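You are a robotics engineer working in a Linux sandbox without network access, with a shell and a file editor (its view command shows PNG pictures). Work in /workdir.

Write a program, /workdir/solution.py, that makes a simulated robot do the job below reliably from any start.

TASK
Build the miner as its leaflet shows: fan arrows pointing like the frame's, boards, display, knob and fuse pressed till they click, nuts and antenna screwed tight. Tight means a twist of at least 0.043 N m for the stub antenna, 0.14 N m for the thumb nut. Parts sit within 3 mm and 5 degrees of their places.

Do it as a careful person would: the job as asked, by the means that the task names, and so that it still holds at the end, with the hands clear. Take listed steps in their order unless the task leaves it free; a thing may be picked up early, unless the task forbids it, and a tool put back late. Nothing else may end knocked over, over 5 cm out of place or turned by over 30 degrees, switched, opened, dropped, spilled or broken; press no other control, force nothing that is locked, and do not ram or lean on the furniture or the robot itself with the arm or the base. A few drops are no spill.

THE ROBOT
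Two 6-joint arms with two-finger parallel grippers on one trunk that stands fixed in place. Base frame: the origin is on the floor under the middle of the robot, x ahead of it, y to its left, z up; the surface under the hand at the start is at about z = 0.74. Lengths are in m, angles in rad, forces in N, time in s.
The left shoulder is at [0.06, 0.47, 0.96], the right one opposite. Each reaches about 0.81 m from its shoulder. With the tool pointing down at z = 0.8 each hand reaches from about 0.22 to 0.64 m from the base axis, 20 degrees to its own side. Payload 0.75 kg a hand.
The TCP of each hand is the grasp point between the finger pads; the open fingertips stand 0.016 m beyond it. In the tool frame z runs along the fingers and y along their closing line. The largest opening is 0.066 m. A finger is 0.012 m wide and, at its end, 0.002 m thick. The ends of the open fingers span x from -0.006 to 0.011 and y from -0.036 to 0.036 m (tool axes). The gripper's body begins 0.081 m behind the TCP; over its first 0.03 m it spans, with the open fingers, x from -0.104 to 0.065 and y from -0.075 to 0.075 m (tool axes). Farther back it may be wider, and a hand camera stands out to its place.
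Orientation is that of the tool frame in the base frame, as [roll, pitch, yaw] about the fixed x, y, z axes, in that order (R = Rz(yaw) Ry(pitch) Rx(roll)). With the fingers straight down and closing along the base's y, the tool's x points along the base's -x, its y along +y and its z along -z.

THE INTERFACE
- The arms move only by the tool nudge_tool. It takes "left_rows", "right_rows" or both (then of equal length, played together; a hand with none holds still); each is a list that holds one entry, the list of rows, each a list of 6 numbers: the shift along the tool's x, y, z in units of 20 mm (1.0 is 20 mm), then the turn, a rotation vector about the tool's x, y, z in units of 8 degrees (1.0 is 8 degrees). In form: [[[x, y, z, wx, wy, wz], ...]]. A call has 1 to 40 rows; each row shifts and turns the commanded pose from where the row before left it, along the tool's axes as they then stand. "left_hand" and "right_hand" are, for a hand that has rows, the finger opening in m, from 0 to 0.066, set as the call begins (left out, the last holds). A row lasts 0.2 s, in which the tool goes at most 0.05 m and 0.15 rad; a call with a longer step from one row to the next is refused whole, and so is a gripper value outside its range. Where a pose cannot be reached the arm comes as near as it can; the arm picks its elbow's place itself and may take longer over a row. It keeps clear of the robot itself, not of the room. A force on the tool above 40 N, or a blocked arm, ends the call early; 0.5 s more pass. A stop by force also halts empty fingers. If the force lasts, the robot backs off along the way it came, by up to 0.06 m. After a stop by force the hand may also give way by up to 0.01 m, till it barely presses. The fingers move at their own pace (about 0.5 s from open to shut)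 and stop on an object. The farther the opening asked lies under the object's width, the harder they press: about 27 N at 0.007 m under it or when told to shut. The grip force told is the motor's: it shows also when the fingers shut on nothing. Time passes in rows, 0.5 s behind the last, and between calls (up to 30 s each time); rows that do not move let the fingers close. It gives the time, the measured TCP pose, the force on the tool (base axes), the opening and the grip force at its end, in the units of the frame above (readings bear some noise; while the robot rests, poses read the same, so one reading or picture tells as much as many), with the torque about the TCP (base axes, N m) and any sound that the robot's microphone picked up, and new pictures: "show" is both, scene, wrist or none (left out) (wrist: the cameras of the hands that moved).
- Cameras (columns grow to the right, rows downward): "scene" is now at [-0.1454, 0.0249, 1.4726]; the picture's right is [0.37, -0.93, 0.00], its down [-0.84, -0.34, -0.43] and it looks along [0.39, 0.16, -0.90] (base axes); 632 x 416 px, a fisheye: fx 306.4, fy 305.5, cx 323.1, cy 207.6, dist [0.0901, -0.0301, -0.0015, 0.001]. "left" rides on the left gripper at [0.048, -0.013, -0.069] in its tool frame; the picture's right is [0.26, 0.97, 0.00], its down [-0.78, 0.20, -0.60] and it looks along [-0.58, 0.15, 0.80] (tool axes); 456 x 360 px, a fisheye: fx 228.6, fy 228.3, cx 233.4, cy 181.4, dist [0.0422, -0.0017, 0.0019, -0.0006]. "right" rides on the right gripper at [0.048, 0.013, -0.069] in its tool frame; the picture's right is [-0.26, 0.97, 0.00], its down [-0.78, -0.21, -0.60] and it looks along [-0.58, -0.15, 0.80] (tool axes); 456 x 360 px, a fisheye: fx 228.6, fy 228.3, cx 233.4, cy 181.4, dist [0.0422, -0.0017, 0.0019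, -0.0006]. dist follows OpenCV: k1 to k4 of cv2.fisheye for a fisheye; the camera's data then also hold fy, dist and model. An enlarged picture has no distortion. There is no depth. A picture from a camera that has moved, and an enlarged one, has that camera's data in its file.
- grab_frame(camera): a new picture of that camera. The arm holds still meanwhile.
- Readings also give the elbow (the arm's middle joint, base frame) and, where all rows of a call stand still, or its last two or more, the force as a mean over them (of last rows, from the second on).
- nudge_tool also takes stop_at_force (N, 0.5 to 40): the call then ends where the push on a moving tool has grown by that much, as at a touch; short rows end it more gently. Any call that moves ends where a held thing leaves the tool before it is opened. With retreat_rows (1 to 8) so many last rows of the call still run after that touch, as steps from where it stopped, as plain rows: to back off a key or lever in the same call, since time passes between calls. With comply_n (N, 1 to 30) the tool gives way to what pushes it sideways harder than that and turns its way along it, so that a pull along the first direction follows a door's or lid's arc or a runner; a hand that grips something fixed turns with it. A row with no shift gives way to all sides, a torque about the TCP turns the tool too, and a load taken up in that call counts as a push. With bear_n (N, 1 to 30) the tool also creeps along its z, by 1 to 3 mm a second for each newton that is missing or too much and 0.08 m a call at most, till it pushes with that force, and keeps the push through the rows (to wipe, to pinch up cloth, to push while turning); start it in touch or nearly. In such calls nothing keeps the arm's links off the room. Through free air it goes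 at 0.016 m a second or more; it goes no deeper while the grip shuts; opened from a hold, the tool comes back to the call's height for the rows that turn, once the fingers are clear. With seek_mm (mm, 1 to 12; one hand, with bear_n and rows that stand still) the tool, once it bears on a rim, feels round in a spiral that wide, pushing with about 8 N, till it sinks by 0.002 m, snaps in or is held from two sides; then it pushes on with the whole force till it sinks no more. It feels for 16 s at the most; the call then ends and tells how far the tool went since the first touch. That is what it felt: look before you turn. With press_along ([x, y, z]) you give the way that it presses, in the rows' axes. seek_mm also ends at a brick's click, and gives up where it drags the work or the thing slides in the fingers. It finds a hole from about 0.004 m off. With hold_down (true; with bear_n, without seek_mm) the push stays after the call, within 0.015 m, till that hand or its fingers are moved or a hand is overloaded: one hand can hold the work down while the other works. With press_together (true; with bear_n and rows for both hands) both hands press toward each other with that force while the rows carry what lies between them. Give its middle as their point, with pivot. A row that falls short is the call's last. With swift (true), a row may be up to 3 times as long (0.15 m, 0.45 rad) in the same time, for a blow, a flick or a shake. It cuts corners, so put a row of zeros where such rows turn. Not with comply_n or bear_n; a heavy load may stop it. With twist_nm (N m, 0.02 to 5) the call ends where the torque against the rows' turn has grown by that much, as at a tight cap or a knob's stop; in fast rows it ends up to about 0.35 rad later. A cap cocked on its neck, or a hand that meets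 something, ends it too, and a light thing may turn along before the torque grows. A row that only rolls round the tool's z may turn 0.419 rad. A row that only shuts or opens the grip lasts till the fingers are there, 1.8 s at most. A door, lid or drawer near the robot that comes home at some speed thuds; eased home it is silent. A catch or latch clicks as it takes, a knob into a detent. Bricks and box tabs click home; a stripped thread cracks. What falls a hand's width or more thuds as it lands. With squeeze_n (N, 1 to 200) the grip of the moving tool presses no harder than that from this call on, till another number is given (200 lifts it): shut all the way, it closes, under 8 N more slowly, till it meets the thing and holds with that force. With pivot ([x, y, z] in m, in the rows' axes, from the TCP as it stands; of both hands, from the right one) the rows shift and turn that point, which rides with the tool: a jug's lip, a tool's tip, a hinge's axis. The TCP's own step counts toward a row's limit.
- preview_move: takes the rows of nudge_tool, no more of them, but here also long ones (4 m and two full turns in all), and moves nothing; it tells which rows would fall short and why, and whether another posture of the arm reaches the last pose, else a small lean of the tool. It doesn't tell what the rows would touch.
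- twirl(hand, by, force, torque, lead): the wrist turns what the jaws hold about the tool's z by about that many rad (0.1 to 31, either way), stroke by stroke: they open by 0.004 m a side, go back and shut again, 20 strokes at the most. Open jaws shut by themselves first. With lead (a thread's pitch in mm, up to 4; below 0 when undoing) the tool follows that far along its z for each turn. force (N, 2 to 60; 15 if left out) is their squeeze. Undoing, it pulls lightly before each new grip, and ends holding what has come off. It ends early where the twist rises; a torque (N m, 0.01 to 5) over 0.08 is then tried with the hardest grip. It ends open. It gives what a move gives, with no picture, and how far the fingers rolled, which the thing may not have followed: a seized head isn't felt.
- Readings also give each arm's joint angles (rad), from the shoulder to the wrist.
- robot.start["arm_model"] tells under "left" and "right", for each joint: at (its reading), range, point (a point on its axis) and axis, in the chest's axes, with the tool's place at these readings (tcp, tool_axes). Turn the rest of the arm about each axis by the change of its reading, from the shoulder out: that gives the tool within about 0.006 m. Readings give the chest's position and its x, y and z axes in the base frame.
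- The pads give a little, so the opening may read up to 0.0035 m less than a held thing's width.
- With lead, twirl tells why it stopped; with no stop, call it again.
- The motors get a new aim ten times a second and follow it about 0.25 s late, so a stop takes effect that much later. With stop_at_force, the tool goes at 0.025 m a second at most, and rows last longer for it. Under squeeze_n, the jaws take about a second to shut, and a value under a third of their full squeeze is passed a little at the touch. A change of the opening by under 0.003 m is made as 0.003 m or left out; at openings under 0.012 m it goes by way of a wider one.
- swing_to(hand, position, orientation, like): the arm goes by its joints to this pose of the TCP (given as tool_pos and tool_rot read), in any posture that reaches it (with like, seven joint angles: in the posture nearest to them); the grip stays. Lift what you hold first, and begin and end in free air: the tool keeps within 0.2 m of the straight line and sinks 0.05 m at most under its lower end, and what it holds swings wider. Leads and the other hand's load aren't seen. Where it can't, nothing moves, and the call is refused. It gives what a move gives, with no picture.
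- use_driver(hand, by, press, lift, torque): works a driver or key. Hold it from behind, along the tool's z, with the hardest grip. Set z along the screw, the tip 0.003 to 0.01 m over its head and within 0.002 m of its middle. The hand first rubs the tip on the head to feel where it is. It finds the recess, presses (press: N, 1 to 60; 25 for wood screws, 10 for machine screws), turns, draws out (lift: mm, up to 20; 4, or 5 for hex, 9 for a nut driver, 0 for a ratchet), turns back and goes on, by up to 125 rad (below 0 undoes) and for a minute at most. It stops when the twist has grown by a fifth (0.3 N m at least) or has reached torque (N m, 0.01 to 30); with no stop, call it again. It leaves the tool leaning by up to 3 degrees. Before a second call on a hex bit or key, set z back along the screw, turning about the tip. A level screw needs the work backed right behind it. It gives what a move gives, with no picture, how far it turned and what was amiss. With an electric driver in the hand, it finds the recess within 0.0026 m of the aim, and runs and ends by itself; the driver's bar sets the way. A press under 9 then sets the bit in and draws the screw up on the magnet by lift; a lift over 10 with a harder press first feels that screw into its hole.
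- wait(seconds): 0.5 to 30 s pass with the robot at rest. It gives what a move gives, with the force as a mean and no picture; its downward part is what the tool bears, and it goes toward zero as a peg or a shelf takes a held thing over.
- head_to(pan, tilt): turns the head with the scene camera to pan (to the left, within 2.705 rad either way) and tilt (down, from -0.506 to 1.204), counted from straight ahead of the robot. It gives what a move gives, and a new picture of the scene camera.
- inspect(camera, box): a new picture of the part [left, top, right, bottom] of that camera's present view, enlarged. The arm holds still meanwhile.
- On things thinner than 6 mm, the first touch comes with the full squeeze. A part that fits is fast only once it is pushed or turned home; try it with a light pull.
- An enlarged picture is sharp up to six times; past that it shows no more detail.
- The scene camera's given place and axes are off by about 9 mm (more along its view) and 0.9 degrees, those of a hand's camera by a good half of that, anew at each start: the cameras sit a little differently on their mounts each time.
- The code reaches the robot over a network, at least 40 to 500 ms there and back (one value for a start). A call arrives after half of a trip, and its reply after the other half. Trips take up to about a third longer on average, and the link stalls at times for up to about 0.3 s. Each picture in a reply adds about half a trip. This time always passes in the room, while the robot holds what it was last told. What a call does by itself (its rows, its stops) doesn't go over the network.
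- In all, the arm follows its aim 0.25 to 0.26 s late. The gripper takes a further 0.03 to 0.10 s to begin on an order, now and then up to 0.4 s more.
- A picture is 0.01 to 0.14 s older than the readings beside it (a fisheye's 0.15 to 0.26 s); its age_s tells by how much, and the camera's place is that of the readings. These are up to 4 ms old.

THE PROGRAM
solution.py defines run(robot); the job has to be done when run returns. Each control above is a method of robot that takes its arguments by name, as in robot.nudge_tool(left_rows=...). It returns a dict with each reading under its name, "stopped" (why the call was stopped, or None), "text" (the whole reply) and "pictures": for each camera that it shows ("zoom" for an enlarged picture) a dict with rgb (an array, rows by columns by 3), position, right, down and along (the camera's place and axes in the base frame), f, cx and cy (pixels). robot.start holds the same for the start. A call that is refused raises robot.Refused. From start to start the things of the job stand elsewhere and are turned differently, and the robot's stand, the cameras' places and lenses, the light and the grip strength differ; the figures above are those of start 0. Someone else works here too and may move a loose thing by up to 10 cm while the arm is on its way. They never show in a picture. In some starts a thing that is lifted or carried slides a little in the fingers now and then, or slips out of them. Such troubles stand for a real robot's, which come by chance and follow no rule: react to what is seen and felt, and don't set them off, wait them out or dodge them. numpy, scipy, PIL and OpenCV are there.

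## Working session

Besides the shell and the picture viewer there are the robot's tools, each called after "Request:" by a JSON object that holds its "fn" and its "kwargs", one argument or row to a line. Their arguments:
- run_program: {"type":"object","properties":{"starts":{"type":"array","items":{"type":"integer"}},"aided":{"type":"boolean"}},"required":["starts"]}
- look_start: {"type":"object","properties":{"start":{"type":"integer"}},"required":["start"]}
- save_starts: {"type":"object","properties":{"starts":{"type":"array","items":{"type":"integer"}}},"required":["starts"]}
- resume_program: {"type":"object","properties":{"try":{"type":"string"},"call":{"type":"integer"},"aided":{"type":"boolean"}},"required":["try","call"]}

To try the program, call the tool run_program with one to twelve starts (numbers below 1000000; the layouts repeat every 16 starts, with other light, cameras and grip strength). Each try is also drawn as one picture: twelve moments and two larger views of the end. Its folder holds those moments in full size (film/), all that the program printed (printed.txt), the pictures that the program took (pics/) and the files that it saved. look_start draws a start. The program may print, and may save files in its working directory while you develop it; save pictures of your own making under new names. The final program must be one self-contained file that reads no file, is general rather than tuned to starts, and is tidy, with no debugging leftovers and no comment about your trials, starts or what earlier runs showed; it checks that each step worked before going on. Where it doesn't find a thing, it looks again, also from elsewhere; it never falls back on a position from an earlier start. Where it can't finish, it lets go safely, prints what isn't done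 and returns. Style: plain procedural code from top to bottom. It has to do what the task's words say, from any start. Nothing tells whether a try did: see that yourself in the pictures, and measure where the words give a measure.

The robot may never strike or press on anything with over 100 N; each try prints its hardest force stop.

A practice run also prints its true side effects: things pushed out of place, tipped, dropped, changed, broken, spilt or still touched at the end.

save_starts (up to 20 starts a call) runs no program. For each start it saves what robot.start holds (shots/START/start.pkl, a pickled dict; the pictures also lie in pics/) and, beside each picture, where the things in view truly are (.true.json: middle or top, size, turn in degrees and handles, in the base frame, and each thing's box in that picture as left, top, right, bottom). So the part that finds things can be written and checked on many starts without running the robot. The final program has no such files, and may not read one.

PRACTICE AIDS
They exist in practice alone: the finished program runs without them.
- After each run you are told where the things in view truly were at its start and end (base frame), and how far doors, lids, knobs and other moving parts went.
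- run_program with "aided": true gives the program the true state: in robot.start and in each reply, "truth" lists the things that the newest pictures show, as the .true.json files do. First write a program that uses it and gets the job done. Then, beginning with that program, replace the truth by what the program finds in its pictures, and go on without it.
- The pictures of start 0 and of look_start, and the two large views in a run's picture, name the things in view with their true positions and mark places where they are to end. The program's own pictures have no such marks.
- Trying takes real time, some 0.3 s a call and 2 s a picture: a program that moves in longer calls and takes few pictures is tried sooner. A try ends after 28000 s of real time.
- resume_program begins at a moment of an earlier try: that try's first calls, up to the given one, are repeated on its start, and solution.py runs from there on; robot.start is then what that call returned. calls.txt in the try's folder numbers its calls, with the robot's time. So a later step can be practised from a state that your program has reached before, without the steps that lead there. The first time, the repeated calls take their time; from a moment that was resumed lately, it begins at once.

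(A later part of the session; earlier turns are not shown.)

```bash
cd /workdir && cat src/75_handle.py | head -330
```

```text
# ---------------------------------------------------------------- picking up and setting down

def look_at(job, arm, thing):
    """Where a loose thing is, by the camera of the hand that is over it."""
    k = thing.kind
    height, level = (1.5, 0.7) if thing.rack or on_table(k, thing.T) is not thing.T else (3.5, 6)
    shot, T = shoot(job, arm.eye, apply(thing.T, thing.model.outline), 9), thing.T
    for slack in (12, 4) if shot else ():
        item = sought(thing.model, T, spread((slack / 2, slack / 2, height), (level, level, slack / 2)), slack)
        locate(job, arm, [shot], [item], known_things(job, [thing]))
        T = item.T
        if slack < 5 and item.score > 0.33 + 0.1 * min(norm(item.step[:3]) / MM, 1):
            turned = T @ at(R=rz(np.pi))
            return turned if k.name == "fan" and fits_better(shot, k.model, T, turned, hands(job)) else T
    forget(job, thing)
    shot = shoot(job, arm.eye, thing.T[:3, 3], 120)
    if shot:
        add_missing(job, sort_colours(shot))
    raise Trouble("the %s is not where it was" % k.name)


def widest_opening(job, arm, T, width, most=20):
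    """How wide the fingers are best opened about a thing at the tool pose T."""
    scene = obstacles(job)
    openings = [min(o, 66) for o in np.linspace(width + most, least_opening(width), 5)]
    rooms = [distances(carried(T, hand_dots(arm.side, round(o))[0]), scene).min() for o in openings]
    return next(o for o, room in zip(openings, rooms) if room > min(4 * MM, max(rooms) - 0.3 * MM))


def way_out(T):
    """The direction nearest to straight up in which the fingers slide off a thing."""
    return unit(UP - T[2, 1] * T[:3, 1])


def descend(job, arm, T, way, opening):
    """Brings the open fingers round a thing to the tool pose T, after lining them up `way` millimetres before it."""
    tips = FINGERTIPS[:3, 3] + np.array([[-10, 0, 0], [10, 0, 0]]) * MM
    line(job, arm, shifted(T, (way + 10 * unit(way)) * MM), opening=opening)
    arm.bias = np.zeros(6)
    arrive(job, arm, shifted(T, way * MM), tips, 1.2)
    for k in range(3):
        glide(job, arm, posture(arm, moved(T, arm.bias)))
        aside, over = lack(arm, T, tips)
        log('    descend', k, round(over, 1), round(aside, 1))  #D
        if k == 2 or (aside < 1.6 and -1.2 < over < 0.9):
            return
        arm.bias = np.clip(arm.bias + 0.8 * gap(tool(arm), T), -MOST_BIAS, MOST_BIAS)
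        nudge(job, arm, way)


def sidle(job, arm, T):
    """Brings the widest opening round a flat thing that only just fits: one finger pushes it along as the other comes down."""
    def stage_at(aside, roll):
        return raised(T @ FINGERTIPS @ at(y=33 + aside, R=rx(roll * DEG)) @ at(y=-33) @ inv(FINGERTIPS), -0.6)

    descend(job, arm, stage_at(4, 6), 12 * UP, 66)
    for aside, roll in ((-3, 6), (-5, 3), (-7, 0)):
        line(job, arm, moved(stage_at(aside, roll), arm.bias), pace=1)


def shut_on(job, arm, k, g, T, way):
    """Shuts the fingers on a part that they should hold by grasp number g at the tool pose T, or backs away empty."""
    actual, opening = gap(pose(), inv(T) @ tool(arm)), arm.opening
    set_fingers(job, arm, 0)
    log('  gripped', k.name, round(arm.opening, 1), 'of', k.widths[g], arm.squeeze, mmdeg(actual))  #D
    if not max(k.widths[g] - 4.5, 0.35) < arm.opening < k.widths[g] + 1.5:
        let_go(job, arm, opening, way)
        raise Trouble("the fingers missed the %s" % k.name)
    arm.width, arm.grasp, arm.grip = k.widths[g], g, inv(k.grasps[g] @ moved(pose(), actual * (1, 0, 1, 0, 1, 0)))


def take_hold(job, plan):
    """Brings a hand to a loose thing and shuts the fingers on it."""
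    arm, thing, k = plan.arm, plan.thing, plan.thing.kind
    grasp, width, height, before = k.grasps[plan.grasp], k.widths[plan.grasp], clearance(thing), thing.T
    T = thing.T @ plan.start @ grasp
    over = posture(arm, shifted(T, height * MM * way_out(T)))
    make_way(job, arm, [over, posture(arm, T)])
    travel(job, arm, over, calm=True, opening=widest_opening(job, arm, true_tool(arm, over), width, 45))
    seen = look_at(job, arm, thing)
    shift = gap(before, seen)
    if thing.rack:
        move_group([thing.rack] + racked(job, thing.rack), shifted(thing.rack.T, shift[:3]))
    thing.T = on_table(k, seen)
    if len(k.turns) > 2:
        seen = pose(seen[:3, 3], exp_rot(np.cross(before[:3, 2], thing.T[:3, 2])) @ before[:3, :3])
    elif thing.rack:
        seen = pose(seen[:3, 3], rz(heading(seen)))
    elif not k.fine[plan.grasp]:
        seen = pose(seen[:3, 3], thing.T[:3, :3])
    T = seen @ plan.start @ grasp
    if norm(shift[3:]) > 45 * DEG or np.isinf(strain(arm, T)):
        raise Trouble("the %s lies otherwise than it seemed to" % k.name)
    skew = norm(np.cross(grasp[:3, 1], (plan.start @ grasp)[:3, 1])) * (len(k.turns) <= 2)
    if width > 63:
        sidle(job, arm, T)
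    else:
        descend(job, arm, T, (height - 15) * way_out(T), widest_opening(job, arm, shifted(T, (thing.T - seen)[:3, 3]), width + 24 * skew))
    shut_on(job, arm, k, plan.grasp, T, height * way_out(T))


def comes_along(job, arm, holder):
    """Lifts the hand a little and looks whether the holder rises with it. If so, it is set down again."""
    start, scores = true_tool(arm, arm.goal), []
    line(job, arm, raised(start, 20), pace=6, calm=True)
    shots = [shoot(job, eye, apply(holder.T, holder.model.outline), 30) for eye in (job.head, arm.eye)]
    for height in (0, 20):
        item = sought(holder.model, raised(holder.T, height), spread((4, 4, 1.5), (2, 2, 4)), 14)
        locate(job, arm, [s for s in shots if s], [item])
        scores.append(item.score * (abs(item.step[2]) < 6 * MM))
    log('  holder stays/rises', scores)  #D
    if scores[1] > scores[0]:
        line(job, arm, raised(start, -1), pace=3)
    return scores[1] > scores[0]


def pick(job, plan):
    arm, thing, holder = plan.arm, plan.thing, holder_of(job, plan.thing)
    arm.failed[thing.name, plan.grasp] += 1
    take_hold(job, plan)
    if holder and comes_along(job, arm, holder):
        let_go(job, arm, arm.width + 16, clearance(thing))
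        raise Trouble("the %s is stuck in its holder" % thing.name)
    arm.failed[thing.name, plan.grasp] -= 1
    arm.held, thing.state, thing.rack = thing, "held", None
    lift_clear(job, arm, 38)


def lift_clear(job, arm, least):
    """Raises a hand straight up, by `least` millimetres or as much more as it takes to be free."""
    heights = np.arange(least, 125, 12)
    postures = posture(arm, raised(true_tool(arm, arm.goal), heights))
    room = np.where(leeway(arm, postures) > -0.05, np.minimum(arm_room(job, arm, postures), 9 * MM), -np.inf)
    if heights[room.argmax()]:
        line(job, arm, raised(true_tool(arm, arm.goal), heights[room.argmax()]), pace=6)


def draw_rack(job, plan, shift):
    """Slides a rack over the table by one of the parts that stand in it."""
    arm, rack = plan.arm, plan.thing.rack
    take_hold(job, plan)
    start = tool(arm)
    line(job, arm, shifted(true_tool(arm, arm.goal), shift), pace=2.5)
    move_group([rack] + racked(job, rack), shifted(rack.T, (tool(arm) - start)[:3, 3]))
    let_go(job, arm, least_opening(arm.width), clearance(plan.thing))


def let_go(job, arm, opening, way):
    """Opens the fingers and takes them away: by the shift `way`, or by so many millimetres upward."""
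    arm.held = None
    set_fingers(job, arm, opening, rows=3)
    line(job, arm, shifted(tool(arm), MM * (way if np.ndim(way) else way * way_out(tool(arm)))), pace=6)


def in_hand(arm, looseness=1):
    doubt = spread((2 * looseness, 1, 2 * looseness), (1, 3 * looseness, 1), tool(arm)[:3, :3])
    return sought(arm.held.model, tool(arm) @ arm.grip, doubt, 6 * looseness)


def set_down(job, plan):
    arm, thing, spot = plan.arm, plan.thing, plan.spot
    over = posture(arm, raised(spot, 28) @ inv(arm.grip))
    make_way(job, arm, [over, posture(arm, spot @ inv(arm.grip))])
    travel(job, arm, over, pace=1.0, calm=True)
    part = in_hand(arm)
    shots = [shoot(job, eye, apply(part.T, thing.model.outline)) for eye in (arm.eye, job.head)]
    locate(job, arm, [s for s in shots if s], [part])
    if part.score > 0.4:
        arm.grip = inv(tool(arm)) @ part.T
    T = spot @ inv(arm.grip)
    sunk = max(0, (true_tool(arm, arm.goal) - tool(arm))[2, 3] / MM)
    line(job, arm, raised(T, 6 + sunk), raised(T, sunk - 4), pace=4)
    line(job, arm, raised(T, -3), pace=2)
    thing.T, thing.state = pose((*(tool(arm) @ arm.grip)[:2, 3], spot[2, 3]), spot[:3, :3]), "loose"
    let_go(job, arm, widest_opening(job, arm, T, arm.width, 14), clearance(thing))


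def hand_over(job, plan):
    """Passes a part from the hand that holds it to the other one, in mid air."""
    giver, taker, thing, k = plan.arm, other(job, plan.arm), plan.thing, plan.thing.kind
    hold, height = plan.turned @ k.grasps[plan.next_grasp], clearance(thing)
    opening, offer = least_opening(k.widths[plan.next_grasp] + 5), posture(giver, plan.meeting @ inv(giver.grip))
    make_way(job, giver, [offer])
    travel(job, giver, offer, pace=1.0, calm=True)
    if not passes(job, taker, posture(taker, plan.meeting @ hold @ at(z=-height - 30)), calm=True, opening=opening + 20):
        raise Trouble("there is no free way for the %s arm" % taker.name)
    stage(job, 'meet')  #D
    for looseness, back in ((3, height), (1, None)):
        part = in_hand(giver, looseness)
        part.cov += spread(1.5, 0.5)
        shots = [shoot(job, eye, apply(part.T, k.model.outline), 14) for eye in (giver.eye, job.head, taker.eye)]
        locate(job, taker, [s for s in shots if s], [part])
        if part.score < 0.35:
            raise Trouble("the %s is not seen in the hand" % k.name)
        giver.grip, T = inv(tool(giver)) @ part.T, part.T @ hold
        if back:
            line(job, taker, T @ at(z=-back), calm=True)
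    descend(job, taker, T, (15 - height) * T[:3, 2], opening)
    shut_on(job, taker, k, plan.next_grasp, T, -height * T[:3, 2])
    taker.held = thing
    let_go(job, giver, least_opening(giver.width + 5), -40 * tool(giver)[:3, 2])
    passes(job, giver, PARKED)


def shove(job, plan):
    """Pushes a thing over the table. It has to be found again afterwards."""
    arm, over = plan.arm, posture(plan.arm, raised(plan.behind, 40))
    make_way(job, arm, [over, posture(arm, shifted(plan.behind, plan.shift))])
    travel(job, arm, over, opening=0)
    descend(job, arm, plan.behind, 15 * UP, 0)
    forget(job, plan.thing)
    line(job, arm, moved(shifted(plan.behind, plan.shift), arm.bias), pace=3)
    line(job, arm, shifted(plan.behind, 0.9 * plan.shift + 40 * MM * UP), pace=6)


# ---------------------------------------------------------------- fitting a part

def measure(job, work, part, slack):
    """Looks at a part and at its seat with all three cameras. Gives the part's pose on the seat."""
    k, base = work.thing.kind, work.base
    mouth = raised(work.local @ work.seat, min(k.depth, max(0, (part.T - work.local @ work.seat)[2, 3] / MM)))
    points = np.vstack([apply(part.T, k.model.outline), apply(mouth, k.model.outline[::2])])
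    shots = [shoot(job, eye, points, 26) for eye in (other(job, work.arm).eye, job.head, work.arm.eye)]
    others = [t for t in miner(job) if t is not work.thing]
    whole = model([s for t in others if t is base or t.kind.base == base.name for s in placed(t.model, inv(base.T) @ t.T)])
    around = [(t.model, t.T) for t in others if t is not base and t.kind.base != base.name]
    target = sought(whole, base.T, spread((slack / 3, slack / 3, 1), (0.3, 0.3, slack / 6)), slack)
    for _ in range(2):
        locate(job, work.arm, [s for s in shots if s], [part, target], around)
        if max(norm(item.step[:3]) / MM + norm(item.step[3:]) / DEG for item in (part, target)) < 2.5:
            break
        part.slack = target.slack = 3
    job.doubt = 4 if target.score > 0.36 else 10
    if target.score <= 0.36:
        raise Trouble("the %s is not where it was" % base.name)
    move_group(miner(job), target.T @ inv(base.on_frame))
    work.local = target.T
    return inv(work.local @ work.seat) @ part.T


def measure_held(job, work):
    """Finds how the part sits in the hand, where it may have slid, and gives its pose on the seat."""
    arm, k = work.arm, work.thing.kind
    for looseness in (1, 3):
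        part = in_hand(arm, looseness)
        placed_at = measure(job, work, part, job.doubt)
        if part.score > 0.5:
            break
    if part.score < 0.33:
        raise Trouble("the %s is not seen in the hand" % k.name)
    log('  grip change', mmdeg(gap(pose(), inv(tool(arm) @ arm.grip) @ part.T)), 'on seat', mmdeg(gap(pose(), placed_at)))  #D
    if len(k.turns) > 2:
        upright = (tool(arm) @ arm.grip)[:3, :3]
        turned = log_rot(upright.T @ part.T[:3, :3])
        part.T = pose(part.T[:3, 3], upright @ exp_rot(turned * (1, 1, 0) * (norm(turned[:2]) > 3 * DEG)))
    arm.grip = inv(tool(arm)) @ part.T
    return placed_at


def over_seat(work, mm):
    """The tool pose that holds the part so high over its seat."""
    return raised(work.local @ work.seat, mm) @ inv(work.arm.grip)


def pin_errors(k, placed_at):
    """How far the worst pin is beside its place, and how high the highest is over it, in millimetres."""
    error = (apply(placed_at, k.pins) - k.pins) / MM
    return norm(error[:, :2]).max(), error[:, 2].max()


def has_entered(k, placed_at):
    aside, height = pin_errors(k, placed_at)
    log('  poked', aside, height - k.depth)  #D
    return aside < min(1.8, 0.2 + 0.8 * (k.depth - height)) and height < k.depth - 0.8


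def dip_in(job, work, offset):
    """Lines the held part up over its seat and dips it in gently. Tells whether it is seen to have entered."""
    arm, k = work.arm, work.thing.kind
    gripping = k.push and k.depth < 20
    dip = 1.5 if gripping else 4.5 if k.depth > 20 else 3
    T = shifted(over_seat(work, k.depth + 2.5), offset)
    arrive(job, arm, T, apply(arm.grip, k.pins), 0.5)
    nudge(job, arm, ((T - tool(arm))[2, 3] / MM - 2.5 - dip) * UP)
    if gripping:
        bear(job, arm, arm.q, -9 * UP, rest=2)
    log('  poke', offset / MM, pin_errors(k, inv(work.local @ work.seat) @ tool(arm) @ arm.grip), arm.force)  #D
    return has_entered(k, measure_held(job, work))


def goes_home(job, work):
    """Takes a part that has entered down to its seat, unless it is screwed there. Tells whether it got there."""
    k = work.thing.kind
    if k.twist:
        return True
    rest = lower(job, work, k.drop)
    return rest < 9 and press(job, work) if k.push else rest < 2.4


def insert(job, work):
    """Puts the held part in, feeling round for the place if it does not go in where it is seen to belong.

    If it enters but keeps stopping short, it is left there to be taken in another grasp."""
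    arm, thing, k = work.arm, work.thing, work.thing.kind
    arm.bias, balks = np.zeros(6), 0
    for attempt, radius in enumerate((0, 0, 0, 0, 0.8, 0.8, 0.8, 1.2, 1.2, 1.5, 1.5)):
        entered = dip_in(job, work, radius * MM * rz(2.4 * attempt)[0])
        if entered and goes_home(job, work):
            return
        balks += entered
        if entered and balks > 1 and has_entered(k, measure_held(job, work)):
            thing.T, thing.state, thing.rack = work.base.T @ inv(work.local) @ tool(arm) @ arm.grip, "loose", miner(job)[0]
            let_go(job, arm, least_opening(arm.width), max(clearance(thing), 40))
            break
        line(job, arm, raised(true_tool(arm, arm.goal), (over_seat(work, k.depth + 7) - tool(arm))[2, 3] / MM), pace=5, calm=entered)
        if entered:
            measure_held(job, work)
    arm.failed[k.name, arm.grasp] += 3
    raise Trouble("the %s does not go in" % k.name)


def lower(job, work, height):
    """Slides the held part down in its guides. Gives how much it lacks of being `height` over its seat."""
    arm = work.arm
    while True:
        left = (tool(arm) - over_seat(work, height))[2, 3] / MM
        step = min(left, 22)
        if left < 0.6:
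            return left
        glide(job, arm, posture(arm, moved(over_seat(work, height + left - step - 0.5), arm.bias)))
```

```bash
cd /workdir && awk '/\[1[45][0-9][0-9]\]/' runs/091_start128/log.txt | cut -c1-200 | head -70; echo ......; awk '/\[ 9[2-9][0-9]\]/' runs/091_start129/log.txt | cut -c1-200 | head -70
```

```text
[1401]     turned 20.9 0.09 11.7 [-1.8 -3.9  0.9]
[1402]     turned 21.4 0.23 11.7 [-3.  -5.2  2. ]
[1408]     locate 0 [-1.24 -0.47  1.27  0.2  -0.22  0.17] s:0.84/121/w1.0 r:0.74/316/w1.0
[1408]     locate 1 [-0.99 -0.26  1.17 -0.32 -0.07  0.03] s:0.62/600/w1.0 r:0.65/495/w1.0
[1408]   FITTED antenna [-0.02  0.05  0.27  0.29 -0.18  0.14] 0.84
[1408] checkpoint 1148_antenna call 1148
[1417]   group board rack [ 0.15  0.03  0.05 -0.02 -0.04 -0.03] 0.6845873469529701
[1417]   group panel rack [-0.88  0.13  0.23 -0.1   0.1   0.64] 0.7083057848498311
[1418]   group frame [ 0.56  0.71  0.64  0.08 -0.04  0.13] 0.651644528291334
[1418]   survey lacking [] scenery 4 strange 0 blind 33
[1423] PLAN fit_part fuse right {'grasp': np.int64(30)} cost 8.9 [ 0.25 -0.15] []
[1427]     locate 0 [-1.19  0.7  -0.92  0.11  0.18 -0.22] r:0.75/269/w1.0
[1427]     locate 0 [-0.13  0.01 -0.13  0.1   0.14 -0.01] r:0.76/268/w1.0
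[1428]     arrive 0 -1.1 1.7
[1428]     arrive 1 -0.2 0.7
[1429]     descend 0 1.3 0.9
[1429]     descend 1 1.6 1.9
[1430]     descend 2 1.4 1.3
[1430]   gripped fuse 18.2 of 19.1 31.4 [-1.48  1.01 -0.54 -0.18 -0.05 -0.12]
[1436]   watch [0.1  0.89 0.44] 0.16999999999982998 2.5729360268243586
[1442] checkpoint 1176_hover call 1176
[1444]     locate 0 [-1.25 -0.87  0.02 -0.8   0.7  -0.27] l:0.61/148/w0.9 s:0.28/24/w1.0 r:0.77/189/w0.9
[1444]     locate 1 [ 0.07  0.6   0.79 -0.07 -0.02  0.07] l:0.59/600/w1.0 s:0.45/529/w1.0 r:0.58/412/w1.0
[1445]     locate 0 [-0.   -0.08 -0.   -0.14 -0.   -0.05] l:0.60/150/w0.9 s:0.30/24/w1.0 r:0.78/189/w0.9
[1445]     locate 1 [-0.02  0.03  0.01  0.   -0.02  0.  ] l:0.60/600/w1.0 s:0.46/525/w1.0 r:0.61/353/w1.0
[1445]   grip change [-0.91  1.28  0.02  0.72  0.92 -0.32] on seat [-0.53  3.74 18.01  0.83  0.86  0.01]
[1448]     arrive 0 1.8 1.0
[1449]     arrive 1 -0.5 1.3
[1451]     arrive 2 -0.2 0.8
[1453]     arrive 3 0.6 0.5
[1455]   poke [ 0. -0.  0.] (np.float64(0.5090447318102457), np.float64(4.941487236017376)) [0.7 2.  9.9]
[1458]     locate 0 [-0.52 -0.23  0.16 -0.33  1.6  -0.24] l:0.65/157/w0.7 s:0.68/45/w1.0 r:0.78/184/w1.0
[1458]     locate 1 [-0.01 -0.08  0.9  -0.05 -0.08  0.03] l:0.57/495/w0.9 s:0.51/561/w1.0 r:0.57/386/w1.0
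[1458]   grip change [-0.22  0.53  0.17  1.61  0.29 -0.23] on seat [-0.2   0.06  4.95  1.23  0.47 -0.1 ]
[1458]   poked 0.2092970029542168 -1.4944167657639822
[1460]   lower 5.3 -> 3.6 [-0.01 -0.05  3.56 -0.32 -0.29  0.07] [-1.9 -3.9  5. ]
[1461]   call 1194 nudge_tool None right hand out of reach, approached as far as the arm can: row 2 (row 2: the arm would meet the robot's body; short by 0.006 m and 0.017 rad)
[1461]   press 10 [-0.19  0.12 -0.37 -0.03 -0.53  0.15] [-1.4 -4.4  9.6] False
[1462]   call 1195 nudge_tool None right hand out of reach, approached as far as the arm can: row 1 (row 1: the arm would meet the robot's body; short by 0.003 m and 0.0 rad)
[1462]   press 16 [-0.19  0.12 -0.37 -0.03 -0.53  0.15] [-0.7 -4.8 10.1] False
[1463]   call 1196 nudge_tool None right hand out of reach, approached as far as the arm can: row 2 (row 2: the arm would meet the robot's body; short by 0.008 m and 0.017 rad)
[1463]   press 22 [-0.19  0.12 -0.37  0.01 -0.52  0.19] [-0.7 -5.1 11.8] False
[1464]   call 1197 nudge_tool None right hand out of reach, approached as far as the arm can: row 2 (row 2: the arm would meet the robot's body; short by 0.008 m and 0.017 rad)
[1464]   press 28 [-0.19  0.22 -0.37  0.01 -0.52  0.19] [-0.5 -4.9 11.1] False
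[1468] TROUBLE something is in the way of the right arm
[1468] checkpoint 1199_trouble call 1199
[1490]   group board rack [ 0.14  0.03  0.05 -0.01 -0.05 -0.03] 0.6815558645546533
[1490]   group panel rack [-0.89  0.14  0.24 -0.12  0.1   0.64] 0.7065186202866115
[1490]   group frame [ 0.78  1.13  0.71  0.06 -0.04 -0.09] 0.6670418129036181
[1490]   survey lacking [] scenery 4 strange 0 blind 33
[1492] PLAN fit_part fuse right {'grasp': np.int64(30)} cost 5.1 [ 0.24 -0.15] []
[1501]   watch [0.1  0.89 0.44] 0.16999999999982998 2.5734434414301504
[1507] checkpoint 1217_hover call 1217
[1511]     locate 0 [-0.08 -0.02  0.03 -0.09  0.19 -0.21] l:0.71/137/w0.9 s:0.67/47/w1.0 r:0.78/191/w0.9
[1511]     locate 1 [ 0.3   0.79  0.98 -0.09 -0.   -0.11] l:0.57/600/w1.0 s:0.48/496/w1.0 r:0.62/443/w1.0
[1511]   grip change [-0.02  0.08  0.03  0.2   0.08 -0.21] on seat [-1.14  0.34 20.95  0.23 -0.17 -0.32]
[1514]     arrive 0 1.8 0.7
[1516]     arrive 1 -0.8 0.8
[1518]     arrive 2 0.6 0.9
[1520]     arrive 3 1.2 0.2
[1522]     arrive 4 -1.0 0.7
[1524]     arrive 5 -1.6 1.6
[1526]     arrive 6 0.9 1.0
[1528]     arrive 7 0.7 0.5
[1531]   poke [ 0. -0.  0.] (np.float64(0.5381170374283479), np.float64(5.139993151154584)) [-0.9 -0.7 11.6]
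[1534]     locate 0 [ 0.15  0.19  0.25  0.1  -1.1  -0.  ] l:0.64/148/w0.8 s:0.60/48/w1.0 r:0.72/183/w1.0
[1534]     locate 1 [ 0.04  0.51  0.89 -0.11 -0.07 -0.02] l:0.56/518/w1.0 s:0.54/576/w1.0 r:0.55/386/w1.0
[1534]   grip change [ 0.18 -0.15  0.25 -1.1  -0.08 -0.  ] on seat [ 0.29  0.14  5.45 -1.16 -0.21 -0.09]
[1534]   poked 0.326420336120618 -1.0222963504261555
[1536]   lower 5.1 -> 5.3 [-0.26  0.12  5.3   0.17 -0.46 -0.27] [-2.3 -9.3  7.2]
......
[ 924]   watch [0.07 0.88 0.46] 0.2199999999997799 2.9170755535351782
[ 927] checkpoint 0696_hover call 696
[ 929]     locate 0 [ 0.16 -0.88  0.18  0.28 -0.66 -0.04] l:0.60/57/w0.7 s:0.74/21/w0.9 r:0.71/225/w0.8
[ 929]     locate 1 [ 0.57  0.75  0.16 -0.04  0.09  0.06] l:0.63/600/w0.9 s:0.64/600/w0.9 r:0.76/389/w0.8
[ 930]   grip change [-0.16 -0.88  0.18  0.03 -0.71 -0.04] on seat [-1.   -2.41 20.3   0.03 -0.58  0.11]
[ 931]     arrive 0 1.3 1.7
[ 932]     arrive 1 -0.4 0.7
[ 935]     arrive 2 -0.5 0.4
[ 936]   poke [ 0. -0.  0.] (np.float64(0.45745329947174174), np.float64(6.069869861634037)) [ 0.  -1.3  3.8]
[ 939]     locate 0 [ 0.33  0.34 -0.77  1.61 -2.92  0.  ] l:0.62/63/w0.6 s:0.60/28/w0.9 r:0.75/231/w0.8
[ 939]     locate 1 [ 0.62 -1.26  0.39 -0.19 -0.03 -0.69] l:0.57/600/w0.9 s:0.69/600/w1.0 r:0.83/336/w0.8
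[ 939]     locate 0 [-0.    0.02  0.13 -0.22  0.24 -0.07] l:0.64/63/w0.5 s:0.82/17/w1.0 r:0.75/231/w0.9
[ 939]     locate 1 [ 0.   -0.1  -0.1  -0.03 -0.05 -0.02] l:0.58/600/w0.9 s:0.69/600/w1.0 r:0.82/338/w0.9
[ 940]   grip change [ 0.44  0.22 -0.64  0.34 -3.   -0.07] on seat [-0.78  2.38  5.54  0.58 -2.78  0.74]
[ 940]   poked 2.506112395409456 -0.8646497059617122
[ 943]     arrive 0 -4.9 1.9
[ 945]     arrive 1 1.6 2.0
[ 946]     arrive 2 -6.6 2.5
[ 948]     arrive 3 -1.2 1.3
[ 949]     arrive 4 -2.6 0.3
[ 950]     arrive 5 -9.6 3.4
[ 951]     arrive 6 3.6 0.4
[ 952]     arrive 7 -1.9 0.3
[ 953]     arrive 8 8.3 1.7
[ 953] TROUBLE something is in the way of the right hand
[ 953] checkpoint 0728_trouble call 728
[ 967]   group board rack [-0.53 -0.02  0.2   0.   -0.16  0.41] 0.682052990108499
[ 967]   group panel rack [-4.55 -1.33  0.21 -0.03  0.15  0.37] 0.6838023908930898
[ 968]   group frame [ 3.65  3.2   0.24  0.14 -0.04 -2.76] 0.6500816096522217
[ 968]   survey lacking ['control cradle'] scenery 3 strange 0 blind 43
[ 969] PLAN fit_part thumb nut right {'grasp': np.int64(0)} cost 3.7 [ 0.45 -0.47] []
[ 975] TROUBLE a straight move leaves the arm's reach
[ 975] checkpoint 0741_trouble call 741
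[ 987]   group board rack [-0.52 -0.01  0.19 -0.01 -0.15  0.41] 0.6791881331656784
[ 987]   group panel rack [-4.55 -1.32  0.2  -0.02  0.15  0.4 ] 0.6800064383986104
[ 987]   group frame [ 0.12 -0.13  0.01  0.07 -0.05 -0.03] 0.6655660221793761
[ 988]   survey lacking ['control cradle'] scenery 3 strange 0 blind 43
[ 988] PLAN fit_part thumb nut right {'grasp': np.int64(0)} cost 3.7 [ 0.45 -0.47] []
[ 995] TROUBLE a straight move leaves the arm's reach
[ 995] checkpoint 0754_trouble call 754
```

```bash
cd /workdir && sed -n '330,560p' src/75_handle.py
```

```text
        glide(job, arm, posture(arm, moved(over_seat(work, height + left - step - 0.5), arm.bias)))
        rest = (tool(arm) - over_seat(work, height))[2, 3] / MM
        log('  lower', round(left, 1), '->', round(rest, 1), mmdeg(gap(over_seat(work, height), tool(arm))), arm.force)  #D
        if step == left or rest > left - step + 5:
            return rest


def press(job, work):
    """Pushes down, harder and harder, till it clicks. Tells whether it has."""
    arm, q = work.arm, work.arm.q.copy()
    for force in np.arange(10, work.thing.kind.push + 1, 6):
        sunk = posture(arm, raised(true_tool(arm, q), (tool(arm) - true_tool(arm, q))[2, 3] / MM))
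        stopped = bear(job, arm, sunk, -force * UP, rest=2)["stopped"]
        log('  press', force, mmdeg(gap(true_tool(arm, q), tool(arm))), arm.force, job.clicks > work.clicks)  #D
        if stopped or job.clicks > work.clicks:
            break
    if arm.sure:
        arm.goal, arm.lead = posture(arm, raised(true_tool(arm, q), (tool(arm) - true_tool(arm, q))[2, 3] / MM)), np.zeros(6)
        bear(job, arm, arm.goal, 0 * UP)
    return job.clicks > work.clicks


def rolled(arm, q, angle):
    """The posture q with the wrist at `angle`, counted in the direction that tightens a thread."""
    return np.r_[q[:5], -arm.side * angle]


def hold_down(job, arm, work, busy):
    """Sets a hand's shut fingers on the deck, away from the seat, so that the miner cannot slide or turn.

    Tells whether there was room for that."""
    spots = [(x, y, 2) for x in (-76, -50, 0, 50, 76) for y in (-36, -12, 12)] + [(x, 30, 27.9) for x in (-26, 26)]
    spots = apply(work.local, np.array(spots) * MM)
    n, yaw, lean = (a.ravel() for a in np.meshgrid(range(len(spots)), np.arange(0, 360, 20) * DEG, np.arange(-45, 46, 15) * DEG))
    T = pose(spots[n] + 5 * MM * np.abs(np.sin(lean))[:, None] * UP, pointing_down(yaw, lean)) @ inv(FINGERTIPS)
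    cost = np.maximum(strain(arm, T), strain(arm, raised(T, 30))) + (0.15 / norm(spots[n] - (work.local @ work.seat)[:3, 3])) ** 2
    away = norm((T @ at(z=-120))[:, :2, 3] - (work.local @ work.seat)[:2, 3])
    order = [i for i in np.argsort(cost) if np.isfinite(cost[i]) and away[i] > 0.15]
    for first in range(0, len(order), 40):
        batch = T[order[first:first + 40]]
        room = arm_room(job, arm, posture(arm, raised(batch, 10)), 0, busy)
        for press_at in batch[room > 7 * MM][:2]:
            log('  hold down', (inv(work.local) @ press_at @ FINGERTIPS)[:3, 3] / MM, press_at[:3, 2], room.max() / MM, first)  #D
            set_fingers(job, arm, 0, rows=2)
            over = posture(arm, raised(press_at, 30))
            if passes(job, arm, over) or (passes(job, arm, PARKED) and passes(job, arm, over)):
                glide(job, arm, posture(arm, raised(press_at, 6)))
                glide(job, arm, posture(arm, raised(press_at, -2)))
                bear(job, arm, arm.q, -12 * UP)
                return True
    log('  NO HELPER')  #D
    passes(job, arm, PARKED)
    return False


def on_thread(work, place):
    """The pose of the part that is being screwed down, on the upright axis through `place`."""
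    k = work.thing.kind
    return raised(pose((*place[:2, 3], (work.local @ work.seat)[2, 3])), max(k.run - work.thread.turned, 0) * k.pitch / (2 * np.pi))


def round_thread(work, place, angle):
    """The tool pose that holds that part with the wrist at `angle`."""
    yaw = heading(true_tool(work.arm, rolled(work.arm, work.arm.q, angle)))
    return on_thread(work, place) @ at(R=rz(yaw)) @ work.thing.kind.grasps[0]


def grip_on_thread(job, work, place, angle):
    """Lowers the open fingers round a part that is on its thread near `place`, and shuts them. Gives its pose."""
    arm, k = work.arm, work.thing.kind
    for attempt in range(3):
        part = sought(k.model, on_thread(work, place), spread((3, 3, 0.7 + attempt), 0.3), 8 + 4 * attempt)
        shots = [shoot(job, eye, apply(part.T, k.model.outline), 14) for eye in (arm.eye, job.head)[:attempt + 1]]
        locate(job, arm, [s for s in shots if s], [part])
        if part.score > 0.35:
            break
    else:
        raise Trouble("the %s is not seen on its thread" % k.name)
    height = (part.T - work.local @ work.seat)[2, 3] / MM
    if height > 2:
        work.thread.turned = min(work.thread.turned, k.run - (height - 2) * 2 * np.pi / k.pitch)
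    log('    nut off home', (part.T - work.local @ work.seat)[:3, 3] / MM)  #D
    arrive(job, arm, round_thread(work, part.T, angle), FINGERTIPS[None, :3, 3], 1.3)
    set_fingers(job, arm, 0, rows=3)
    arm.width, arm.grip = k.widths[0], inv(k.grasps[0])
    if arm.opening < arm.width - 3:
        raise Trouble("the fingers missed the %s" % k.name)
    return part.T


def grip_again(job, work, angle):
    """Lets go of that part, turns the wrist back to `angle` over it, and takes it again. Gives its pose."""
    arm, place = work.arm, tool(work.arm) @ work.arm.grip
    set_fingers(job, arm, arm.width + 18, rows=2)
    nudge(job, arm, 13 * UP)
    glide(job, arm, posture(arm, moved(raised(round_thread(work, place, angle), 13), arm.bias)))
    return grip_on_thread(job, work, place, angle)


def turn_on(job, work, place, step):
    """Turns the gripped part on by an angle, about the upright through `place`. Gives the twist that the wrist then feels."""
    arm = work.arm
    work.thread.turned += step
    glide(job, arm, posture(arm, moved(raised(round_thread(work, place, step - arm.side * arm.goal[5]), -1), arm.bias)))
    log('    turned', round(work.thread.turned, 1), arm.twist, arm.opening, arm.force)  #D
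    return arm.twist


def runs_free(work):
    return work.thread.turned < work.thing.kind.run - 2.4


def spin_down(job, work, place):
    """Turns the part as far as the wrist goes or the thread surely runs free, and notes the twist of that."""
    step = min(STROKE + work.arm.side * work.arm.goal[5], work.thing.kind.run - 2 - work.thread.turned)
    pieces = int(step / 2) + 1
    work.thread.idle += [turn_on(job, work, place, step / pieces) for _ in range(pieces)]


def tighten(job, work, place):
    """Turns the part on in a few short steps. Tells whether it has resisted, till the pads slipped round it or nearly so."""
    arm, twists = work.arm, []
    while len(twists) < 6 and arm.sure and arm.opening > arm.width - 2.4:
        twists.append(turn_on(job, work, place, 0.45))
        rise = np.interp(work.thread.turned - work.thing.kind.run, (6, 16), (0.07, 0.02))
        if len(twists) > 2 and np.mean(twists[-3:]) > np.clip(np.median(work.thread.idle), 0.04, 0.08) + rise:
            return True
    return False


def screw(job, work):
    """Turns the part in the fingers down its thread till it has resisted the hardest grip twice running."""
    arm, thing, helper, firm = work.arm, work.thing, other(job, work.arm), 0
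    sweep = [rolled(arm, arm.q, angle) for angle in np.linspace(-STROKE, STROKE, 9)]
    make_way(job, arm, sweep)
    arm.held, thing.T, thing.state, thing.rack = None, work.base.T @ work.seat, "loose", miner(job)[0]
    if not work.thread.turned:
        spin_down(job, work, work.local @ work.seat)
    holding = hold_down(job, helper, work, sweep)
    stage(job, 'held', work)  #D
    for _ in range(30):
        if holding and not helper.sure:
            glide(job, helper, helper.goal)
            bear(job, helper, helper.q, -12 * UP)
        if runs_free(work):
            grip_again(job, work, -STROKE)
            spin_down(job, work, work.local @ work.seat)
        else:
            firm = firm + 1 if tighten(job, work, grip_again(job, work, -1.4)) else 0
        if firm == 2:
            break
    set_fingers(job, arm, arm.width + 16, rows=2)
    nudge(job, helper, 30 * UP)
    if firm < 2:
        raise Stuck("the %s does not get tight" % thing.name)


def leave_fitted(job, work):
    """Lets go of a part on its seat and looks whether it stays there."""
    arm, thing, k = work.arm, work.thing, work.thing.kind
    thing.T, thing.on_frame = work.base.T @ work.seat, work.base.on_frame @ work.seat
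    thing.state, thing.place, thing.rack = "fitted", work.place, miner(job)[0]
    let_go(job, arm, widest_opening(job, arm, thing.T @ inv(arm.grip), arm.width, 12), max(clearance(thing), 40))
    top = k.pins * (1, 1, 0) + k.model.high * UP
    for slack in (7, 3):
        part = sought(k.model, work.local @ work.seat, spread(slack / 3, 2), slack)
        placed_at = measure(job, work, part, 10 if k.twist else 4)
        log('  FITTED' if slack > 3 else '  again', k.name, mmdeg(gap(pose(), placed_at)), round(part.score, 2))  #D
        off = norm(apply(placed_at, top) - top).max() / MM
        if k.push or k.twist or (part.score > 0.45 and off < 3 + thing.refits):
            return
        if slack > 3:
            first = part
    if first.score > 0.45:
        thing.T, thing.state, thing.refits = first.T, "loose", thing.refits + 1
        raise Trouble("the %s does not sit right" % k.name)


def new_work(job, plan):
    thing, k = plan.thing, plan.thing.kind
    base = fitted(job, k.base)[0]
    return Record(arm=plan.arm, thing=thing, base=base, local=base.T, place=plan.place, seat=k.seats[plan.place] @ plan.turned,
                  clicks=job.clicks, thread=job.threads.setdefault((k.name, plan.place), Record(turned=0.0, idle=[0.05])))


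def hover(job, work, height, **options):
    """Brings the hand over a seat, and the other hand's camera to where it sees that."""
    arm, k = work.arm, work.thing.kind
    busy = [posture(arm, over_seat(work, mm)) for mm in (height - 2, 0, height / 2, height + 26)]
    make_way(job, arm, busy)
    travel(job, arm, posture(arm, over_seat(work, height + 16)), pace=1.0, rest=0, **options)
    line(job, arm, over_seat(work, height), pace=5, calm=True)
    watch(job, other(job, arm), apply(raised(work.local @ work.seat, k.depth + 5), k.pins), busy)
    stage(job, 'hover', work)  #D


def fit_part(job, plan):
    work = new_work(job, plan)
    hover(job, work, plan.thing.kind.depth + 14)
    measure_held(job, work)
    insert(job, work)
    if plan.thing.kind.twist:
        work.thread.turned = 0.0
        screw(job, work)
    leave_fitted(job, work)


def screw_on(job, plan):
    """Goes on with a part that has been left on its thread."""
    work, arm, k = new_work(job, plan), plan.arm, plan.thing.kind
    arm.grip, arm.bias = inv(k.grasps[0]), np.zeros(6)
    hover(job, work, clearance(plan.thing), opening=k.widths[0] + 24)
    part = sought(k.model, on_thread(work, work.local @ work.seat), spread(4, 2), 10)
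    if norm(measure(job, work, part, 10)[:2, 3]) > 3 * MM or part.score < 0.35:
        lose(job, plan.thing)
        raise Trouble("the %s is not on its thread" % k.name)
    angle = -arm.side * arm.goal[5]
    line(job, arm, raised(round_thread(work, part.T, angle), 13), pace=5, calm=True)
    grip_on_thread(job, work, part.T, angle)
    screw(job, work)
    leave_fitted(job, work)
```

```bash
cd /workdir && cat src/50_kin.py; sed -n '1,175p' src/72_choose.py
```

```text
# ---------------------------------------------------------------- the arms' geometry

SHOULDER = np.array([0.06, 0.47, 0.96])
UPPER_ARM = np.array([0.05955, 0.0, 0.3])
FOREARM, HAND = 0.3, 0.2
LOWEST_JOINTS = np.array([-1.9, -1.0, 0.42, -1.6, 0.25, -2.98])
HIGHEST_JOINTS = np.array([1.9, 1.19, 2.7, 1.6, 2.14, 2.98])
SAG = np.array([2.4, 1.7]) * DEG
PLAY = np.array([0.2, 0.7, 0.27, 0.2, 0.15, 0.25]) * DEG
LEAST_STROKE = np.array([0.45, 0.8, 0.6, 0.5, 0.5, 0.5]) * DEG
STROKE = 2.7
STIFFNESS = np.array([80, 215, 230, 60, 85, 20])
MOST_BIAS = np.r_[4 * MM, 4 * MM, 9 * MM, [1.5 * DEG] * 3]
FINGERTIPS = at(4, 0, 14.8)


def shoulder(side):
    return SHOULDER * (1, side, 1)


def linkage(side, q):
    """Elbow, wrist and tool pose for joint angles; `side` is 1 on the left and -1 on the right."""
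    q = np.moveaxis(q, -1, 0)
    upper = rz(-side * q[0]) @ ry(q[1])
    fore = upper @ ry(q[2] - np.pi / 2)
    elbow = shoulder(side) + upper @ UPPER_ARM
    wrist = elbow + FOREARM * fore[..., 0]
    R = fore @ rx(-side * q[3]) @ ry(q[4]) @ rx(-side * q[5]) @ ry(np.pi / 2)
    return elbow, wrist, pose(wrist + HAND * R[..., 2], R)


def tool_at(side, q):
    return linkage(side, q)[2]


def joints_for(side, T):
    """The joint angles for tool poses; the arm is stretched out toward those that lie too far."""
    d = T[..., :3, 3] - HAND * T[..., :3, 2] - shoulder(side)
    upper, crook = norm(UPPER_ARM), np.arctan2(UPPER_ARM[0], UPPER_ARM[2])
    span = np.clip(norm(d), 0.05, upper + FOREARM - 1e-6)
    q0 = -side * np.arctan2(d[..., 1], d[..., 0])
    q1 = (np.arctan2(norm(d[..., :2]), d[..., 2]) - crook
          - np.arccos((upper ** 2 + span ** 2 - FOREARM ** 2) / (2 * upper * span)))
    q2 = np.pi + crook - np.arccos((upper ** 2 + FOREARM ** 2 - span ** 2) / (2 * upper * FOREARM))
    M = flipped(rz(-side * q0) @ ry(q1 + q2 - np.pi / 2)) @ T[..., :3, :3] @ ry(-np.pi / 2)
    return np.stack([q0, q1, q2, -side * np.arctan2(M[..., 1, 0], -M[..., 2, 0]), np.arccos(np.clip(M[..., 0, 0], -1, 1)),
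                     -side * np.arctan2(M[..., 0, 1], M[..., 0, 2])], axis=-1)


def true_tool(arm, q):
    """Where the tool really is when the joints read q."""
    return arm.base @ tool_at(arm.side, q + arm.offsets)


def posture(arm, T):
    """What the joints have to read for the tool to really be at T."""
    return joints_for(arm.side, inv(arm.base) @ T) - arm.offsets


def leeway(arm, q):
    """How far a posture is from the nearest limit, in radians; below zero it is out of reach."""
    both = np.minimum(q, q + arm.offsets), np.maximum(q, q + arm.offsets)
    return np.minimum(both[0] - LOWEST_JOINTS, HIGHEST_JOINTS - both[1]).min(-1)


def sag(side, q):
    """How far shoulder and elbow hang below their command."""
    elbow, wrist, T = linkage(side, q)
    load, hang = (wrist + T[..., :3, 3]) / 2, np.zeros(np.shape(q))
    hang[..., 1] = SAG[0] * norm((load - shoulder(side))[..., :2])
    hang[..., 2] = SAG[1] * norm((load - elbow)[..., :2])
    return hang


def pointing_down(yaw, lean=0.0):
    """The tool's axes with its x toward `yaw` and its fingers leaning toward its x."""
    return rz(yaw) @ rx(np.pi) @ ry(lean)


# ---------------------------------------------------------------- choosing hand, grasp and place

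FERRY_COST, NO_PLAN = 5.0, Record(cost=np.inf, action=None)
CELL, CORNER = 2 * MM, np.array([0.0, -0.8])


def strain(arm, T):
    """How awkward it is to hold the tool at the poses T; infinite where the arm cannot."""
    q = posture(arm, T)
    lean, spare = np.arccos(np.clip(-T[..., 2, 2], -1, 1)), leeway(arm, q)
    cost = (lean / (25 * DEG)) ** 2 + (np.maximum(0.95 - q[..., 2], 0) / 0.33) ** 2 + (np.maximum(0.2 - spare, 0) / 0.15) ** 2
    return np.where(spare > 0.02, cost, np.inf)


def least_opening(width):
    return np.clip(width + 7, 13, 66)


def hold_costs(arm, k, places, above, scene=None, usable=True):
    """The cost of each grasp (columns) of a part at each place (rows) and `above` it, with its room in the scene."""
    cost = np.full((len(places), len(k.grasps)), np.inf)
    for g in np.flatnonzero(usable & ((places[:, 2, :3] @ k.grasps[:, :3, 2].T).min(0) < -0.4)):
        T = places @ k.grasps[g]
        cost[:, g] = strain(arm, np.array([T, raised(T, above)])).max(0)
    for width in np.unique(k.widths) if scene is not None else ():
        i, g = np.nonzero(np.isfinite(cost) & (k.widths == width))
        if len(i):
            room = hand_room(arm, places[i] @ k.grasps[g], least_opening(width), scene)
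            cost[i, g] += np.where(room > 0.1 * MM, (np.maximum(3 * MM - room, 0) / (3 * MM)) ** 2, np.inf)
    return cost + 2.0 * ~k.fine


def clearance(thing):
    """How high over its grasp the hand has to be for the fingertips to pass over a thing."""
    return (thing.model.high[2] - (thing.kind.grasps[0] @ FINGERTIPS)[2, 3]) / MM + 20


SKEWS = np.array([0, 18, -18, 36, -36]) * DEG


def starts(thing):
    """The turns in which a thing can be taken. A small one may also be taken askew, as it swings round between the fingers."""
    k = thing.kind
    if thing.rack or len(k.turns) > 2 or norm(k.model.high - k.model.low) > 0.1:
        return k.turns
    pivots = (thing.T @ k.turns @ k.grasps[0] @ FINGERTIPS)[:, :3, 3]
    return np.concatenate([inv(thing.T) @ pose(pivots, rz(a)) @ pose(-pivots) @ thing.T @ k.turns for a in SKEWS])


def failures(arm, k):
    """How often each grasp has failed. They count against it, so that a new try goes differently."""
    return np.array([arm.failed[k.name, g] for g in range(len(k.grasps))])


def holder_of(job, thing):
    """The holder in which a fuse stands, if any. It may be wedged there, and comes out best when taken by its ends, from the side."""
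    upright = thing.name == "fuse" and tilt(thing.T) < 10 * DEG
    return next((t for t in loose(job, "holder") if upright and distances(thing.T[:3, 3], [(t.model, t.T)]) < 3 * MM), None)


def pick_costs(job, arm, thing, scene=None):
    """The cost of each grasp (columns) of a thing in each of its starts (rows)."""
    k = thing.kind
    if thing.state == "held":
        return np.where((np.arange(len(k.grasps)) == arm.grasp) & (arm.held is thing), 0, np.inf)[None]
    scene = obstacles(job, [thing]) if scene is None else scene
    costs = hold_costs(arm, k, thing.T @ starts(thing), clearance(thing), scene)
    skews = np.abs(SKEWS[np.arange(len(costs)) // len(k.turns), None])
    costs += np.where((skews > 0) & (k.widths > 12), np.inf, skews / (5 * DEG))
    if holder_of(job, thing):
        costs += 20 * ((k.widths < 12) | (k.grasps[:, 2, 2] < -0.8) | ~k.fine)
    return costs + 2 * failures(arm, k)


def seat_costs(arm, k, seats, scene=None):
    """The cost of each grasp (last axis) in each turn of a part on each of the seats."""
    places = raised(seats[:, None] @ k.turns, k.drop)
    usable = k.fine & ((k.twist == 0) | (k.grasps[:, 2, 2] < -0.999))
    cost = hold_costs(arm, k, places.reshape(-1, 4, 4), k.depth + 14, scene, usable).reshape(len(seats), len(k.turns), -1)
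    if k.twist and len(k.turns) > 2:
        cost += np.abs(STROKE - arm.side * posture(arm, places[:, :, None] @ k.grasps)[..., 5]) / 2
    return cost


def free_seats(job, k):
    taken = [t.place for t in fitted(job, k.name)]
    return [n for n in range(len(k.seats)) if n not in taken]


def on_its_thread(thing):
    return bool(thing.rack and thing.kind.twist)


def seats_for(job, thing):
    """The seats that a thing may go to."""
    k = thing.kind
    nearest = norm((fitted(job, k.base)[0].T @ k.seats - thing.T)[:, :3, 3]).argmin()
    return [nearest] if on_its_thread(thing) else free_seats(job, k)


def seat_options(job, arm, thing):
    k = thing.kind
    seats = fitted(job, k.base)[0].T @ k.seats[seats_for(job, thing)]
    return seat_costs(arm, k, seats, obstacles(job, [thing])) + failures(arm, k)


def easiest_pick(job, thing):
    costs = np.array([pick_costs(job, arm, thing) for arm in job.arms])
    arm, start, g = np.unravel_index(costs.argmin(), costs.shape)
    if np.isinf(costs.min()):
        raise Trouble("no hand can take the %s" % thing.name)
    return Record(thing=thing, arm=job.arms[arm], grasp=g, start=starts(thing)[start])


def direct_plan(job, thing):
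    """The easiest way to take a thing to a seat in one go."""
    plans = []
    for arm in job.arms:
        picks, seats = pick_costs(job, arm, thing), seat_options(job, arm, thing)
        g = (picks.min(0) + 1.5 * seats.min((0, 1))).argmin()
        place, turned = np.unravel_index(seats[..., g].argmin(), seats.shape[:2])
        plans.append(Record(thing=thing, arm=arm, grasp=g, cost=picks[:, g].min() + 1.5 * seats[..., g].min(),
                            start=starts(thing)[picks[:, g].argmin()], action=screw_on if on_its_thread(thing) else fit_part,
                            place=seats_for(job, thing)[place], turned=thing.kind.turns[turned]))
    return cheapest(plans)


def table_map(scene):
    """How far each cell of the table is from the things of a scene."""
    free = np.ones((500, 800), np.uint8)
    for m, T in scene:
        cells = np.round((apply(T, m.outline)[:, :2] - CORNER) / CELL).astype(np.int32)
        cv2.fillConvexPoly(free, cv2.convexHull(cells[:, ::-1].copy()), 0)
    return cv2.distanceTransform(free, cv2.DIST_L2, 5) * CELL


def footprint_room(table, m, places):
    sides = [np.linspace(a, b, int((b - a) / (12 * MM)) + 2) for a, b in zip(m.low, m.high)]
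    points = np.array(np.meshgrid(sides[0], sides[1], sides[2][[0, -1]])).reshape(3, -1).T
    cells = np.round((carried(places, points)[..., :2] - CORNER) / CELL).astype(int)
    return table[tuple(np.moveaxis(np.clip(cells, 0, np.array(table.shape) - 1), -1, 0))].min(-1)


def table_spots(xs, ys, turns):
    x, y, yaw = (a.ravel() for a in np.meshgrid(xs, ys, np.arange(turns) * 2 * np.pi / turns))
    return pose(np.c_[x, y, np.full(len(x), TABLE)], rz(yaw))


@lru_cache(None)
def off_table(side, name, level):
    """Which grasps of a part keep the hand off the table. `level` is that row of the part's pose which gives heights."""
    hands = (hand_dots(side, round(least_opening(width))) for width in KINDS[name].widths)
    return np.array([(apply(G, dots) @ level[:3] + level[3] - extra).min() > TABLE + 0.1 * MM
                     for G, (dots, extra) in zip(KINDS[name].grasps, hands)])


def spot_costs(arm, thing, spots, scene=None, usable=True):
    """The cost of each grasp (columns) of a thing on each spot (rows) of the table, which is taken as bare without a scene."""
    usable = usable & off_table(arm.side, thing.name, tuple(spots[0, 2].round(5)))
    return hold_costs(arm, thing.kind, spots, clearance(thing), scene, usable)


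def crowding(room):
    return (np.maximum(55 * MM - room, 0) / (25 * MM)) ** 2


def ferry_plan(job, thing, spots, later, reserved=()):
    """The easiest way to set a thing down on one of the spots; later(spots, scene) is what each will cost afterwards."""
    scene = obstacles(job, [thing]) + list(reserved)
    room, on_deck = footprint_room(table_map(scene), thing.model, spots), spots[:, 2, 3] > DECK_TOP - 5 * MM
    awkward = np.where(on_deck, 7, crowding(room)) + 2 * norm(spots[:, :2, 3] - thing.T[:2, 3])
    spots, awkward = spots[on_deck | (room > 14 * MM)], awkward[on_deck | (room > 14 * MM)]
    picks = [(arm, pick_costs(job, arm, thing)) for arm in job.arms]
    picks = [(arm, costs) for arm, costs in picks if np.isfinite(costs).any() and len(spots)]
    options, extra = [], later(spots, None) + awkward if picks else 0
```

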